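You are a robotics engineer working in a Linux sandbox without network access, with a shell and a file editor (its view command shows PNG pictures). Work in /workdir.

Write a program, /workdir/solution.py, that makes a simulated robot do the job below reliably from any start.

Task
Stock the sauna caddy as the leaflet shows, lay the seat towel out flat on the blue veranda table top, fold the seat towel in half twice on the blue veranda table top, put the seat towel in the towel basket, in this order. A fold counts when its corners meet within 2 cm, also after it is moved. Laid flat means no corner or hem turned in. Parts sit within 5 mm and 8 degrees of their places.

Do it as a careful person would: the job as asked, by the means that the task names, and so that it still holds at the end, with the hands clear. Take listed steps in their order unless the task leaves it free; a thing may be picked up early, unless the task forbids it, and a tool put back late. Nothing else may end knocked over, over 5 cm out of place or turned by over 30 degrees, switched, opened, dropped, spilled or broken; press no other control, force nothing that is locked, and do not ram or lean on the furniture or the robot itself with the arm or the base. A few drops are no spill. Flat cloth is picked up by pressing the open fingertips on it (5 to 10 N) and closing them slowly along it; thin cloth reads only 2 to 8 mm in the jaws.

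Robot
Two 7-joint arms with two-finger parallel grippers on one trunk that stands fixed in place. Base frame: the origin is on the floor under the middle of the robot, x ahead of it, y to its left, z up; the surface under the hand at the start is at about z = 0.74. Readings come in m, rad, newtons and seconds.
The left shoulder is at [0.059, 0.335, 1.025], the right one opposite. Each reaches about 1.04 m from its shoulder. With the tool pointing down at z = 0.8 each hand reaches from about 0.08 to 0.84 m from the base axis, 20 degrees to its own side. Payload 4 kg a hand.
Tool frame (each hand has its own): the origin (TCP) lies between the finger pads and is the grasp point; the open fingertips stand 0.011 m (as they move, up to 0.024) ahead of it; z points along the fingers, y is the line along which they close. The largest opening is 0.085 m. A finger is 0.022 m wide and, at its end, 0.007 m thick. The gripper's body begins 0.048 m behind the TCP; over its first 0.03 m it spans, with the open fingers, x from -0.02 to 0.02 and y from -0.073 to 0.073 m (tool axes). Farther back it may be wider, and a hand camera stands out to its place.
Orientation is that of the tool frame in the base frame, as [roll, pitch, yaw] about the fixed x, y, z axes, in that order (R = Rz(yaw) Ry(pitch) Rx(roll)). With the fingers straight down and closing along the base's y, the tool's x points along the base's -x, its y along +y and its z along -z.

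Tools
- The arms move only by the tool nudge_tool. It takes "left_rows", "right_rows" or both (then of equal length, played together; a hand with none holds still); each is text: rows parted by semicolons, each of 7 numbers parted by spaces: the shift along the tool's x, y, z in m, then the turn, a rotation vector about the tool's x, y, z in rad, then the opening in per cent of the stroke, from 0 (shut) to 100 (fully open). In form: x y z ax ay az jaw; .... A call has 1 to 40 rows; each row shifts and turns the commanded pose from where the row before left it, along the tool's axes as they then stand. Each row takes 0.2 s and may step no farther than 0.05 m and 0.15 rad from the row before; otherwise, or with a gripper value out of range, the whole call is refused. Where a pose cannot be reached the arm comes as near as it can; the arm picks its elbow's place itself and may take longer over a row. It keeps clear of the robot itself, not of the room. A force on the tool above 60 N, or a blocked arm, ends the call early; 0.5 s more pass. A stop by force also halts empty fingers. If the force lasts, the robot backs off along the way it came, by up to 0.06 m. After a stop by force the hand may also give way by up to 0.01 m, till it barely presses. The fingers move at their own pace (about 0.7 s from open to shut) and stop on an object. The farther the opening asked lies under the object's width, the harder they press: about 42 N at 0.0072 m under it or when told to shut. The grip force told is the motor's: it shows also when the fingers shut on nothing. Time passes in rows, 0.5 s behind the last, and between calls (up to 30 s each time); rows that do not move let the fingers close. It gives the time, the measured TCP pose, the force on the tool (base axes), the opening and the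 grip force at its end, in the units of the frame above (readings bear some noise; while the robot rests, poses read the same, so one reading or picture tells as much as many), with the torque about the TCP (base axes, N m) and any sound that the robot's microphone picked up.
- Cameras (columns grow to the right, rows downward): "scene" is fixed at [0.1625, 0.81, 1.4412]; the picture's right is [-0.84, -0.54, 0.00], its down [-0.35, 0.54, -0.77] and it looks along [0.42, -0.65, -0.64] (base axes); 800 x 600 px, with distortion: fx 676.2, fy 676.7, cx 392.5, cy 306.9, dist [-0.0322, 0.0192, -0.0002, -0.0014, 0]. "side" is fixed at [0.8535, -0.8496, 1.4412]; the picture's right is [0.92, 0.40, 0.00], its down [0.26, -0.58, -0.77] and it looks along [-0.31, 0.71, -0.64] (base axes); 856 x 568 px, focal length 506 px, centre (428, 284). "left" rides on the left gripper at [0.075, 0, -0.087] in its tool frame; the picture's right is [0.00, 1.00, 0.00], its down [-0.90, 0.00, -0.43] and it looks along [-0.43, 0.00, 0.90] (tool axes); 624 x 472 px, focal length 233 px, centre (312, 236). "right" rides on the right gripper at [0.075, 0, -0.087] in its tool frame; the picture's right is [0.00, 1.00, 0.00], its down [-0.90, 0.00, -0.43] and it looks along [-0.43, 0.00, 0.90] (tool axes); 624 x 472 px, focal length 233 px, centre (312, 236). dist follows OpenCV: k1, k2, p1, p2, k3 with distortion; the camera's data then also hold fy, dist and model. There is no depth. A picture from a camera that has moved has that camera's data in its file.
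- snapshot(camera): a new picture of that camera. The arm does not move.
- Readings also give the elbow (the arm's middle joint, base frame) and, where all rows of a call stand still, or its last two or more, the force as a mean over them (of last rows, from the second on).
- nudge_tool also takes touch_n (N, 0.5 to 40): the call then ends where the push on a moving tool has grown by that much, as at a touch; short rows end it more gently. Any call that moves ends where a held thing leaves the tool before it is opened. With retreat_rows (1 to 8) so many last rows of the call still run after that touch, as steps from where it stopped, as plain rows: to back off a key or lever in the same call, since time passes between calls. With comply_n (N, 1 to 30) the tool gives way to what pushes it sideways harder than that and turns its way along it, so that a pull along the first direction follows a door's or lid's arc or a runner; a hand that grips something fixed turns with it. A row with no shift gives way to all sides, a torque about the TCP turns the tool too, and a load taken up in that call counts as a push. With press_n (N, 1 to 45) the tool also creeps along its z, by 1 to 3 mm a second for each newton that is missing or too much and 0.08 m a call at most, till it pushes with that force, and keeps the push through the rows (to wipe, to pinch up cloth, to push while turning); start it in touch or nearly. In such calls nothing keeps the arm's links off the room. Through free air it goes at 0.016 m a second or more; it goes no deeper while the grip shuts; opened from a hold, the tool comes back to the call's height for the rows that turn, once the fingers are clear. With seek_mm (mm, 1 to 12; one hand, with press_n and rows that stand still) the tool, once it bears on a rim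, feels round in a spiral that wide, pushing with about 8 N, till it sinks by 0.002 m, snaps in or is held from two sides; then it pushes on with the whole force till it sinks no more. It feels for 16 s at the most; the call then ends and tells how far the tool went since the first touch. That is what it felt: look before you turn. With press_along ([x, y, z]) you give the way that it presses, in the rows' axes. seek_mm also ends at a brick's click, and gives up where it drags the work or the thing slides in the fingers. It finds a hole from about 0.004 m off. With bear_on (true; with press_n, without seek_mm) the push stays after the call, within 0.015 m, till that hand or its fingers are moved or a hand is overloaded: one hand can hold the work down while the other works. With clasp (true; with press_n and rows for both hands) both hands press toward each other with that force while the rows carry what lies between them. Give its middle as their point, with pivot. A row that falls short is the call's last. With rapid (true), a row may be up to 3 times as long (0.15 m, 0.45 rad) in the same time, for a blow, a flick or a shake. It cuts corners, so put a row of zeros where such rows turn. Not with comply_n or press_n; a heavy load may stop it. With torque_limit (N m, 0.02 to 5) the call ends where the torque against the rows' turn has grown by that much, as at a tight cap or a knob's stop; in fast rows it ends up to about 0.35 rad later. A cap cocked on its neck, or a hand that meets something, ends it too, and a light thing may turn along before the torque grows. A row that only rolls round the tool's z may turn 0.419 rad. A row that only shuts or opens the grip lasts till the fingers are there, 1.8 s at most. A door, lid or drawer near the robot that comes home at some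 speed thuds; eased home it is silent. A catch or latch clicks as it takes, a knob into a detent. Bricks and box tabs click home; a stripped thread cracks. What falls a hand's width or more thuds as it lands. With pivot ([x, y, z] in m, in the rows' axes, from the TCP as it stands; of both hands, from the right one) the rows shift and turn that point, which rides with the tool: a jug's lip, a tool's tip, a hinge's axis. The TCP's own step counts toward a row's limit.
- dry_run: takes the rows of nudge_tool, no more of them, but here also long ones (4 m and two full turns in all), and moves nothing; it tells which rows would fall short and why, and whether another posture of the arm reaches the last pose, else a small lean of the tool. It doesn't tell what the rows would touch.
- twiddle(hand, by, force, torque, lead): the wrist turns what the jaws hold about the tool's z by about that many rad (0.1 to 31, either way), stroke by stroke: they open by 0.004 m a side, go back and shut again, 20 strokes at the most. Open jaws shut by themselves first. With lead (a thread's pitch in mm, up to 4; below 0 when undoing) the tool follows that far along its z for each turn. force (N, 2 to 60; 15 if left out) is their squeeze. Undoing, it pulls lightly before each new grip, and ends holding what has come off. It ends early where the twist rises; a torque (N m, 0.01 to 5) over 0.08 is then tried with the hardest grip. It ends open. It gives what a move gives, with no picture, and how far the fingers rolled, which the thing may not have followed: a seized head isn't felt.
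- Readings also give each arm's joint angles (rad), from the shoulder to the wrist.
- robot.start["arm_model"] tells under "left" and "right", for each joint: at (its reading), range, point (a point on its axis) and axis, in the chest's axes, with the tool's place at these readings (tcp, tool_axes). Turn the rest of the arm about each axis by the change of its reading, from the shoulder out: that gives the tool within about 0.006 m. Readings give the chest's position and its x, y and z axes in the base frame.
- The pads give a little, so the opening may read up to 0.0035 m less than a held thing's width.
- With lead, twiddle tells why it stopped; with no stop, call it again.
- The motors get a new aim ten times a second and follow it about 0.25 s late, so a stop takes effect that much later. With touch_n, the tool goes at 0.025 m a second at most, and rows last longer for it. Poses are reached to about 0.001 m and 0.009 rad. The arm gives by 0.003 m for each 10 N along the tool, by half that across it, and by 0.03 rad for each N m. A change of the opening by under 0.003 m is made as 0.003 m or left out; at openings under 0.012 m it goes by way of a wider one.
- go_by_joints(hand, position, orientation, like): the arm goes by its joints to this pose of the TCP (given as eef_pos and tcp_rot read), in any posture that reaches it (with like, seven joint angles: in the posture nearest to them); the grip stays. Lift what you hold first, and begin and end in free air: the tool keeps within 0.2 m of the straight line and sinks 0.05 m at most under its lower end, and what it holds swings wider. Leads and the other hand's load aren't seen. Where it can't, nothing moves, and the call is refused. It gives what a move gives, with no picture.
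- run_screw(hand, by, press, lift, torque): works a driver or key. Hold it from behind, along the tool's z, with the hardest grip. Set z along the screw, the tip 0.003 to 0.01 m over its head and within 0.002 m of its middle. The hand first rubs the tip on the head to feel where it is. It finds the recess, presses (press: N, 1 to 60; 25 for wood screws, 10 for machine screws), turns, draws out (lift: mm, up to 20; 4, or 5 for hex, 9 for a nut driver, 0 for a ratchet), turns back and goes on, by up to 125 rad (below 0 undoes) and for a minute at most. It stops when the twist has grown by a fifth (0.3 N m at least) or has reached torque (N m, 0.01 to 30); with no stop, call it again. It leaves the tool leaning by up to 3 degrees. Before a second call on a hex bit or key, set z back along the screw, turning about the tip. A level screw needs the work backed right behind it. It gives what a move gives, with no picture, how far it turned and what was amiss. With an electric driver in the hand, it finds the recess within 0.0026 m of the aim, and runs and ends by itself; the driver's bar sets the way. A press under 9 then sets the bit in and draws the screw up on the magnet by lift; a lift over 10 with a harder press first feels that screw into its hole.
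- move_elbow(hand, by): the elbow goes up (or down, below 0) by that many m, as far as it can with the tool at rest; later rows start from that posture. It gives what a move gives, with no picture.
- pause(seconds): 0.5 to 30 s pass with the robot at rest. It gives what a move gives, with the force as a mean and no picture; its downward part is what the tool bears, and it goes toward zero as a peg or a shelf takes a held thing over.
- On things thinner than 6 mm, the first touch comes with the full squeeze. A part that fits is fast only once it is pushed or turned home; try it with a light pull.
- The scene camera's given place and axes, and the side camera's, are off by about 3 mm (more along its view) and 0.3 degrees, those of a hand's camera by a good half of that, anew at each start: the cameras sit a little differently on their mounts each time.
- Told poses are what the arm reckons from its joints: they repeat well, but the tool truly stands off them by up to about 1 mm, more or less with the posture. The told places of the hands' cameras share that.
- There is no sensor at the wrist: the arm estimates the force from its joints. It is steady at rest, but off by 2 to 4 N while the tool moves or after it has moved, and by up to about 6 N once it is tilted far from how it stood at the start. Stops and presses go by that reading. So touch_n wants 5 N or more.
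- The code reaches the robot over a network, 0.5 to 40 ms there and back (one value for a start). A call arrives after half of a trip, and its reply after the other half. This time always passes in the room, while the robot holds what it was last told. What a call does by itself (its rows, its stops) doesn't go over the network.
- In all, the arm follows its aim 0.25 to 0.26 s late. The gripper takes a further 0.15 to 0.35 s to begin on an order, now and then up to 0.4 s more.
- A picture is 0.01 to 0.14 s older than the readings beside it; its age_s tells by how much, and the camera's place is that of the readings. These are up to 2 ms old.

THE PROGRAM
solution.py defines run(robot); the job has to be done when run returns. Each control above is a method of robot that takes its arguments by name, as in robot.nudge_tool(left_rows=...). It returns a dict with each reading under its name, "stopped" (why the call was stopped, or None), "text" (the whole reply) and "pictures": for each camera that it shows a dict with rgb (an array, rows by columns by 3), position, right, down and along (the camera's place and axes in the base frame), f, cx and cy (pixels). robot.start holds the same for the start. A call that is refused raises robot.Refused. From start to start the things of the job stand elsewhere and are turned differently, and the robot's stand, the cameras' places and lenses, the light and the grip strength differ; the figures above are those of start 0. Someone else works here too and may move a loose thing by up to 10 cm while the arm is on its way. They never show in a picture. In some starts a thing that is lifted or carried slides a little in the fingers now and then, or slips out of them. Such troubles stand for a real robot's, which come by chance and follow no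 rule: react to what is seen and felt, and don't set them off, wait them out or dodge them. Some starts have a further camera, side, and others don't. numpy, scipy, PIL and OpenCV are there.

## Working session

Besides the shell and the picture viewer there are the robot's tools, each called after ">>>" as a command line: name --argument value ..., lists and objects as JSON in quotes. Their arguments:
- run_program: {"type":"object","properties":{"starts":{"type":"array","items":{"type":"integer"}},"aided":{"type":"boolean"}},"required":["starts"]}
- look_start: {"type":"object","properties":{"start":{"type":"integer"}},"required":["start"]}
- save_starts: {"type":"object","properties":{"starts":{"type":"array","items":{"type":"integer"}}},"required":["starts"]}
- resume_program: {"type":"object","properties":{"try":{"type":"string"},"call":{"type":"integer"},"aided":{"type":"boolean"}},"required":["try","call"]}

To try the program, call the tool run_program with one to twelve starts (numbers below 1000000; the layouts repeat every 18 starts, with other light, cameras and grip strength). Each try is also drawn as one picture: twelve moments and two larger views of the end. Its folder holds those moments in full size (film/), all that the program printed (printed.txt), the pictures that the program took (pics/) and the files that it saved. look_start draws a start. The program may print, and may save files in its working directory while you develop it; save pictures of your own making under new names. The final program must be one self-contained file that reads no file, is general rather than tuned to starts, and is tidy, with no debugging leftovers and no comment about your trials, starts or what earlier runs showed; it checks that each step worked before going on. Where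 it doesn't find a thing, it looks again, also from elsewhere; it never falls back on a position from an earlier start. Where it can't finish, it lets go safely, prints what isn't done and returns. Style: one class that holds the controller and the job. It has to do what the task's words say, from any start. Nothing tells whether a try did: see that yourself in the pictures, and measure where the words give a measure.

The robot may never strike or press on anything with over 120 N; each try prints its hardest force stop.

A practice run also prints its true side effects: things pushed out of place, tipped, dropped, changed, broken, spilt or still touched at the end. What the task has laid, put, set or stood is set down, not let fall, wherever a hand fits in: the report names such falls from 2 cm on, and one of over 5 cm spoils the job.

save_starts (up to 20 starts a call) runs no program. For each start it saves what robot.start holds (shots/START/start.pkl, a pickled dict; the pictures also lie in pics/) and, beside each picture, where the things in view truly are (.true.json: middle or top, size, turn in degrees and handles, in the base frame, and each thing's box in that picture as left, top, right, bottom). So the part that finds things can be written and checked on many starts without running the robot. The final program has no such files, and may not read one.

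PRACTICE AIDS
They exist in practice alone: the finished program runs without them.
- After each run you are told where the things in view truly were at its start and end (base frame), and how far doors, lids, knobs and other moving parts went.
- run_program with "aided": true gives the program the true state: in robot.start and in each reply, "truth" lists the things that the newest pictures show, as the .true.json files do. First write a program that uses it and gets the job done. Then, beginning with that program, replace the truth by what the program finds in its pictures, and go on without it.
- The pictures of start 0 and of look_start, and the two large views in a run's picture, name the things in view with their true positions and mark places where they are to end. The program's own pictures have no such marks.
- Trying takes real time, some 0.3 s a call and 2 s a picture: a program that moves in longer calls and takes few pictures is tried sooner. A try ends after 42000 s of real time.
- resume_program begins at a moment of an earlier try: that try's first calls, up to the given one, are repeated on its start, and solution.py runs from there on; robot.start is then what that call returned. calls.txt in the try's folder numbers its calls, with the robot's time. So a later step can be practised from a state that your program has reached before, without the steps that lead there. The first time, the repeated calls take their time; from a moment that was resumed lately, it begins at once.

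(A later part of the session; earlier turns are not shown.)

View /workdir/v/a.png

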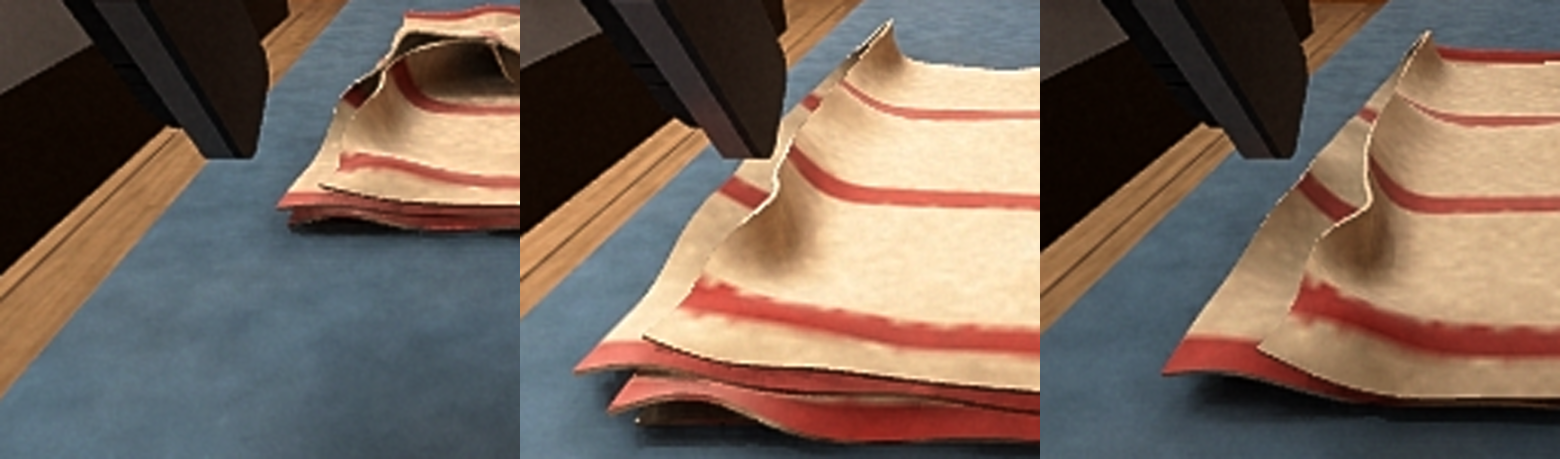

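```bash
cd /workdir; wc -l dev/core.py; ls dev
```

```text
1397 dev/core.py
__pycache__
air.py
av.py
core.py
core_012.py
core_032.py
core_037.py
core_040.py
core_051.py
corn.py
count.txt
crop.py
devjob.py
ex.py
fake.py
geo.py
ir1.py
ir10.py
ir11.py
ir12.py
ir13.py
ir14.py
ir15.py
ir16.py
ir17.py
ir2.py
ir3.py
ir4.py
ir5.py
ir6.py
ir7.py
ir8.py
ir9.py
lg.py
lib0.py
mont.py
rd.py
res.py
rounds.py
sidev.py
t1.py
t10.py
t11.py
t12.py
t13.py
t14.py
t15.py
t16.py
t17.py
t18.py
t2.py
t3.py
t4.py
t5.py
t6.py
t7.py
t8.py
t9.py
top.py
tw1.py
tw2.py
tw3.py
wv.py
zoom.py
```

```bash
cd /workdir; sed -n 1,330p dev/core.py
```

```text
"""Stock the sauna caddy, then spread the seat towel, fold it twice and put it in its basket."""
from collections import namedtuple
from itertools import product

import cv2
import numpy as np
from scipy.optimize import least_squares
from scipy.spatial.distance import cdist
from scipy.spatial.transform import Rotation

TABLE = 0.74
STROKE = 0.085
UP = np.array([0.0, 0.0, 1.0])
SIDE = {"left": 1.0, "right": -1.0}
OTHER = {"left": "right", "right": "left"}
SHOULDER = {"left": np.array([0.06, 0.335, 1.025]), "right": np.array([0.06, -0.335, 1.025])}
UPPER_ARM, FOREARM = 0.421, 0.314
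POSTURE = [-0.2, 0.35, -0.5, 1.45, 0.2, 1.4, 2.4]

# A hand's pose. At yaw 0 the fingers close along y and the camera is on the robot's side;
# pitch leans the fingers away from the camera, roll leans them to the left.
Pose = namedtuple("Pose", "x y z yaw pitch roll gap", defaults=(0.0, 0.0, STROKE))

# Where both hands hold the towel: their middle, the fingertips' height over the table, the direction
# from the right hand to the left one, their distance, and how far the fingers lean forward across that line.
Hold = namedtuple("Hold", "x y lift angle span tilt", defaults=(0.0,))

# A round part: its outline as (radius, height) from the foot up, the colour of each stretch of the
# outline and of the top, the height of the fingertips on it, and its hole in the caddy's axes.
Part = namedtuple("Part", "name outline colours tips hole")
CAN = ((0.024, 0), (0.0265, 0.004), (0.0265, 0.083), (0.024, 0.092))
BOTTLE = ((0.017, 0), (0.017, 0.033), (0.017, 0.055), (0.017, 0.063), (0.0105, 0.074), (0.0115, 0.077), (0.0115, 0.09))
POT = ((0.0205, 0), (0.0205, 0.04), (0.021, 0.041), (0.021, 0.052))
SOAP = ((0.022, 0), (0.023, 0.002), (0.023, 0.034), (0.0215, 0.036))
BRUSH = ((0.0225, 0), (0.0225, 0.015), (0.024, 0.017), (0.024, 0.03), (0.011, 0.037), (0.011, 0.052),
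         (0.0155, 0.054), (0.0155, 0.062), (0.012, 0.066))
PARTS = (  # in the leaflet's order
    Part("first can", CAN, (None, "red", None, "metal"), 0.05, (-0.035, 0.12)),
    Part("second can", CAN, (None, "red", None, "metal"), 0.05, (0.035, 0.12)),
    Part("green bottle", BOTTLE, ("green", None, "green", "green", None, "black", "black"), 0.036, (0.035, 0.043)),
    Part("brown bottle", BOTTLE, ("brown", None, "brown", "brown", None, "black", "black"), 0.036, (-0.035, 0.043)),
    Part("balm pot", POT, ("white", None, "blue", "blue"), 0.026, (0.035, -0.034)),
    Part("grey bottle", BOTTLE, ("grey", None, "grey", "grey", None, "black", "black"), 0.036, (-0.035, -0.034)),
    Part("soap", SOAP, (None, "yellow", None, "yellow"), 0.0215, (-0.035, -0.111)),
    Part("brush", BRUSH, (None,) + ("wood",) * 8, 0.0215, (0.035, -0.111)),
)
CADDY_SIZE = (0.144, 0.32)
CADDY_TOP = TABLE + 0.022
CADDY_FLOOR = TABLE + 0.008
HOLE_PLAY = 0.0015
TALLEST = TABLE + 0.1
LEAFLET = (0.181, 0.42, 0.265)  # depth, width and height of the leaning sheet
BASKET = (0.275, 0.225, 0.04)
TABLE_DEPTH = 0.69
TOWEL = (0.43, 0.33)
STRIPE_PITCH = 0.068
CELL = 0.0015  # the grain of the towel's maps
SQUARE = np.array([(-0.5, -0.5), (0.5, -0.5), (0.5, 0.5), (-0.5, 0.5)])

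# Cloth as seen from above: its outline (counter-clockwise) and area, a map of its red stripes with the
# place of that map's first cell, and whether the picture's border cuts it.
Cloth = namedtuple("Cloth", "outline area origin red cut")

# A hem as a polyline with the cloth on its left, the length of cloth that hangs from it, and how whole it looks.
Hem = namedtuple("Hem", "line drop merit")

# Colours as the middle and the spread of log(red / green), log(blue / green) and log(brightness).
COLOURS = {
    "table": ((-0.42, 0.26, -0.7), (0.14, 0.09, 0.6)), "black": ((0.06, -0.03, -1.45), (0.14, 0.12, 0.4)),
    "blue": ((-0.42, 0.41, -0.22), (0.15, 0.09, 0.25)), "brown": ((0.37, -0.28, -1.2), (0.14, 0.2, 0.4)),
    "green": ((-0.53, -0.42, -1.1), (0.16, 0.18, 0.45)), "grey": ((-0.02, 0.03, -0.8), (0.09, 0.08, 0.35)),
    "metal": ((0.32, -0.3, -0.55), (0.18, 0.24, 0.35)), "red": ((1.1, 0.27, -0.7), (0.35, 0.16, 0.4)),
    "white": ((0.02, -0.03, -0.45), (0.08, 0.08, 0.45)), "wood": ((0.33, -0.5, -0.3), (0.08, 0.11, 0.4)),
    "yellow": ((0.07, -0.52, -0.2), (0.09, 0.2, 0.3)),
}


def spin(angle):
    """The matrix that turns plane vectors by an angle."""
    c, s = np.cos(angle), np.sin(angle)
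    return np.array([[c, -s], [s, c]])


def heading(angle):
    return np.stack([np.cos(angle), np.sin(angle)], -1)


def bearing(vector):
    return np.arctan2(vector[1], vector[0])


def wrap(angle):
    return (angle + np.pi) % (2 * np.pi) - np.pi


def unit(vectors):
    return vectors / np.maximum(np.linalg.norm(vectors, axis=-1, keepdims=True), 1e-12)


def raised(points, z):
    """Plane points as space points at a height."""
    points = np.asarray(points, float)
    return np.concatenate([points, np.broadcast_to(z, points.shape[:-1])[..., None]], -1)


def tool_axes(pose):
    return Rotation.from_euler("ZYX", [pose.yaw, -pose.pitch, pose.roll]).as_matrix() * [-1, 1, -1]


def tip_reach(gap):
    """How far the fingertips stand ahead of the grasp point."""
    return np.sqrt(0.057 ** 2 - (max(gap, 0.0) / 2 - 0.005) ** 2) - 0.0325


def hand_boxes(gap):
    """The hand as boxes (low corner, high corner) in the tool's axes; the first six are the fingers."""
    tip, half = tip_reach(gap), max(gap, 0.0) / 2
    finger = [((-0.011, half, tip - 0.042), (0.011, half + 0.015, tip)),
              ((-0.02, half + 0.004, tip - 0.062), (0.02, half + 0.034, tip - 0.04)),
              ((-0.02, 0.0, -0.1), (0.02, 0.058 + half / 3, -0.048))]
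    mirrored = [((a[0], -b[1], a[2]), (b[0], -a[1], b[2])) for a, b in finger]
    body = [((-0.058, -0.025, -0.12), (0.0, 0.025, -0.079)), ((-0.04, -0.04, -0.2), (0.04, 0.04, -0.098)),
            ((0.066, -0.016, -0.115), (0.102, 0.016, -0.079)), ((0.0, -0.047, -0.175), (0.082, 0.047, -0.132))]
    return np.array(finger + mirrored + body)


def box_points(boxes, spacing):
    """Points that fill boxes, corners included."""
    clouds = []
    for low, high in boxes:
        ticks = [np.linspace(a, b, 2 + int((b - a) / spacing)) for a, b in zip(low, high)]
        clouds.append(np.stack(np.meshgrid(*ticks), -1).reshape(-1, 3))
    return np.vstack(clouds)


def radius(part):
    return max(r for r, _ in part.outline)


def height(part):
    return part.outline[-1][1]


def project(view, points):
    """Pixels (column, row) of space points."""
    local = (points - view["origin"]) @ view["axes"].T
    return view["centre"] + view["f"] * local[..., :2] / np.maximum(local[..., 2:], 1e-3)


def on_plane(view, pixels, z):
    """Where the sight lines through pixels meet a level plane."""
    rays = raised((np.asarray(pixels, float) - view["centre"]) / view["f"], 1.0) @ view["axes"]
    return (view["origin"] + rays * (z - view["origin"][2]) / rays[..., 2:])[..., :2]


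def sample(image, pixels):
    """An image's values at pixels; zero outside it."""
    flat = np.ascontiguousarray(pixels, np.float32).reshape(-1, 2)
    rows = -(-len(flat) // 1024)
    grid = np.resize(flat, (rows, 1024, 2))
    values = cv2.remap(image, grid, None, cv2.INTER_LINEAR, borderMode=cv2.BORDER_CONSTANT)
    return values.reshape(rows * 1024, -1)[:len(flat)].reshape(pixels.shape[:-1] + image.shape[2:])


def plane_grid(low, high, cell):
    """Plane points whose first index runs along x and whose second along y."""
    return np.stack(np.meshgrid(np.arange(low[0], high[0], cell), np.arange(low[1], high[1], cell), indexing="ij"), -1)


def remounted(view, mount):
    """The view with its camera shifted and turned on its mount."""
    told_origin, told_axes = view["told"]
    return dict(view, origin=told_origin + mount[:3] @ told_axes,
                axes=Rotation.from_rotvec(mount[3:]).as_matrix() @ told_axes)


def image_normals(view, points, tangents):
    """Pixels of points on an edge, and the edge's normals in the picture."""
    pixels = project(view, points)
    along = unit(project(view, points + 1e-4 * tangents) - pixels)
    return pixels, along[:, ::-1] * [-1, 1]


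def caddy_edges():
    """Points on the edges of the caddy's top, and tangents that have the wood on their left."""
    points, tangents = [], []
    corners = np.array([(-1, -1), (1, -1), (1, 1), (-1, 1)]) * CADDY_SIZE / 2
    for a, b in zip(corners, np.roll(corners, -1, 0)):
        shares = np.linspace(0.04, 0.96, int(np.linalg.norm(b - a) / 0.008))[:, None]
        points.append(a + shares * (b - a))
        tangents.append(unit(b - a) + 0 * shares)
    angles = np.linspace(0, 2 * np.pi, 24, endpoint=False)
    for part in PARTS:
        points.append(part.hole + (radius(part) + HOLE_PLAY) * heading(angles))
        tangents.append(heading(angles - np.pi / 2))
    return np.vstack(points), np.vstack(tangents)


def placed(frame, points):
    """Points given in the axes of a frame (x, y, yaw), in the base frame."""
    return frame[:2] + np.asarray(points) @ spin(frame[2]).T


def within(frame, points):
    """Points of the base frame in the axes of a frame."""
    return (np.asarray(points) - frame[:2]) @ spin(frame[2])


def part_contour(part, foot, axis, eye):
    """The edges of a part that show from an eye point: points and tangents."""
    r, h = np.array(part.outline).T
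    toward = eye - foot
    across = toward - axis * (toward @ axis)
    u = unit(across + 1e-9 * np.cross(axis, [0.3, 0.5, 0.8]))
    v = np.cross(axis, u)
    points, tangents = [], []
    angles = np.linspace(0, 2 * np.pi, 40, endpoint=False)[:, None]
    ring, round_ring = np.cos(angles) * u + np.sin(angles) * v, np.cos(angles) * v - np.sin(angles) * u
    slopes = np.arctan2(np.diff(r), np.diff(h))
    for i in range(len(r)):
        if i in (0, len(r) - 1) or slopes[i - 1] - slopes[i] > 0.2:
            points.append(foot + h[i] * axis + r[i] * ring)
            tangents.append(round_ring)
    for i in np.flatnonzero((np.abs(slopes) < 0.05) & (np.diff(h) > 0.005)):
        if np.linalg.norm(across) > r[i]:
            graze = np.arccos(r[i] / np.linalg.norm(across))
            levels = np.arange(h[i] + 0.002, h[i + 1], 0.004)[:, None]
            for angle in (graze, -graze):
                points.append(foot + levels * axis + r[i] * (np.cos(angle) * u + np.sin(angle) * v))
                tangents.append(axis + 0 * levels)
    points, tangents = np.vstack(points), np.vstack(tangents)
    sight = points[:, None] - foot + np.linspace(0.001, 0.1, 50)[:, None] * unit(eye - points)[:, None]
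    level = sight @ axis
    spread = np.linalg.norm(sight - level[..., None] * axis, axis=-1)
    shown = ~np.any(spread < np.interp(level, h, r, left=0, right=0) - 0.0004, axis=1)
    return points[shown], tangents[shown]


def likeness(view, colour):
    """How much each pixel looks like a colour rather than like the table or anything else (0 to 1)."""
    def density(name):
        middle, spread = np.float32(COLOURS[name])
        return np.exp(-0.5 * np.sum(((view["tint"] - middle) / spread) ** 2, axis=-1))

    if colour not in view:
        view[colour] = density(colour) / (density(colour) + (colour != "table") * density("table") + 0.05)
    return view[colour]


def part_skin(part):
    """Spots on a part: colour, radius, angle from the viewer's side, height, outward and upward normal."""
    spots = [(part.colours[-1], 0.65 * part.outline[-1][0], angle, height(part), 0.0, 1.0) for angle in range(6)]
    for (r0, h0), (r1, h1), colour in zip(part.outline, part.outline[1:], part.colours):
        length = np.hypot(r1 - r0, h1 - h0)
        for share in ((0.5,) if length < 0.02 else (0.2, 0.5, 0.8)) if colour else ():
            spots += [(colour, r0 + share * (r1 - r0), angle, h0 + share * (h1 - h0), (h1 - h0) / length, (r0 - r1) / length)
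                      for angle in (-0.8, 0.0, 0.8)]
    return spots


def colour_match(views, part, feet):
    """How well the pictures show a part's colours where it would stand on each of the feet (0 to 1)."""
    total, weights = 0.0, 0.0
    for view in views:
        toward = view["origin"] - feet
        azimuth, toward = np.arctan2(toward[..., 1], toward[..., 0]), unit(toward)
        for colour, r, angle, h, outward, upward in part_skin(part):
            out = heading(azimuth + angle)
            pixels = project(view, feet + raised(r * out, h))
            facing = np.maximum(np.sum(raised(outward * out, upward) * toward, axis=-1) - 0.15, 0)
            weight = facing * sample(view["free"], pixels) * (0.3 if colour in ("black", "metal") else 1.0)
            weight = weight * (sample(view["rgb"], pixels).min(-1) < 0.8)  # glare tells nothing
            total, weights = total + weight * sample(likeness(view, colour), pixels), weights + weight
    return (total + 0.3) / (weights + 1.0)


def ring_match(views, part, grid, cell):
    """How well the pictures show a part's top and widest rim as circles round each point of a grid."""
    total, weights = 0.0, 0.0
    for r, h in {part.outline[-1], max(part.outline)}:
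        patch = plane_grid((-20 * cell,) * 2, (20.5 * cell,) * 2, cell)
        ring = np.exp(-0.5 * ((np.linalg.norm(patch, axis=-1) - r) / (0.6 * cell)) ** 2)
        ring, double = np.float32(ring / ring.sum()), np.float32(2 * np.arctan2(patch[..., 1], patch[..., 0]))
        for view in views:
            pixels = project(view, raised(grid, TABLE + h))
            gx, gy = np.gradient(sample(view["soft"], pixels), axis=(0, 1))
            free = sample(view["free"], pixels)
            scale = free / (np.sum(gx * gx + gy * gy, axis=-1) + 0.03 ** 2)
            total = total + (cv2.filter2D(scale * np.sum(gx * gx - gy * gy, axis=-1), -1, ring * np.cos(double))
                             + cv2.filter2D(scale * np.sum(2 * gx * gy, axis=-1), -1, ring * np.sin(double)))
            weights = weights + cv2.filter2D(free, -1, ring)
    return total / (weights + 1.0)


def peaks(image, count, spacing):
    """Indices of an image's highest local maxima."""
    image = np.float32(image)
    found = np.argwhere(image == cv2.dilate(image, np.ones((2 * spacing + 1,) * 2, np.uint8)))
    return tuple(found[np.argsort(-image[tuple(found.T)])[:count]].T)


def edge_support(view, points, tangents, shifts):
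    """How much of an outline, moved by each of the shifts, lies on the picture's edges, and how much is in view."""
    _, normals = image_normals(view, points, tangents)
    pixels = project(view, points + shifts[:, None])
    gx, gy = sample(view["gx"], pixels), sample(view["gy"], pixels)
    across = np.linalg.norm(gx * normals[:, :1] + gy * normals[:, 1:], axis=-1)
    along = np.linalg.norm(gx * normals[:, 1:] - gy * normals[:, :1], axis=-1)
    strength = np.maximum(across - along, 0)
    free = sample(view["free"], pixels)
    return np.mean(free * strength / (strength + 0.04), axis=1), free.mean(1)


def locate_part(views, part, foot, span):
    """Lay an upright part's outline on the pictures' edges, up to a span from a foot. Returns foot and support."""
    for reach, cell in ((span, max(span / 12, 0.001)), (max(span / 10, 0.001), 0.00025)):
        shifts = raised(plane_grid((-reach, -reach), (reach + cell / 2,) * 2, cell).reshape(-1, 2), 0.0)
        on_edges, in_view = np.sum([edge_support(view, *part_contour(part, foot, UP, view["origin"]), shifts)
                                    for view in views], axis=0)
        support = on_edges / np.maximum(in_view, 0.4 * len(views))
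        foot = foot + shifts[np.argmax(support)]
    return foot, support.max()


def rim(corners, count):
    """Points along a flat outline's sides, away from its corners, and directions that lead inward."""
    points, inward = [], []
    for a, b, c in zip(corners, np.roll(corners, -1, 0), np.roll(corners, -2, 0)):
        shares = np.linspace(0.12, 0.88, count)[:, None]
        points.append(a + shares * (b - a))
```

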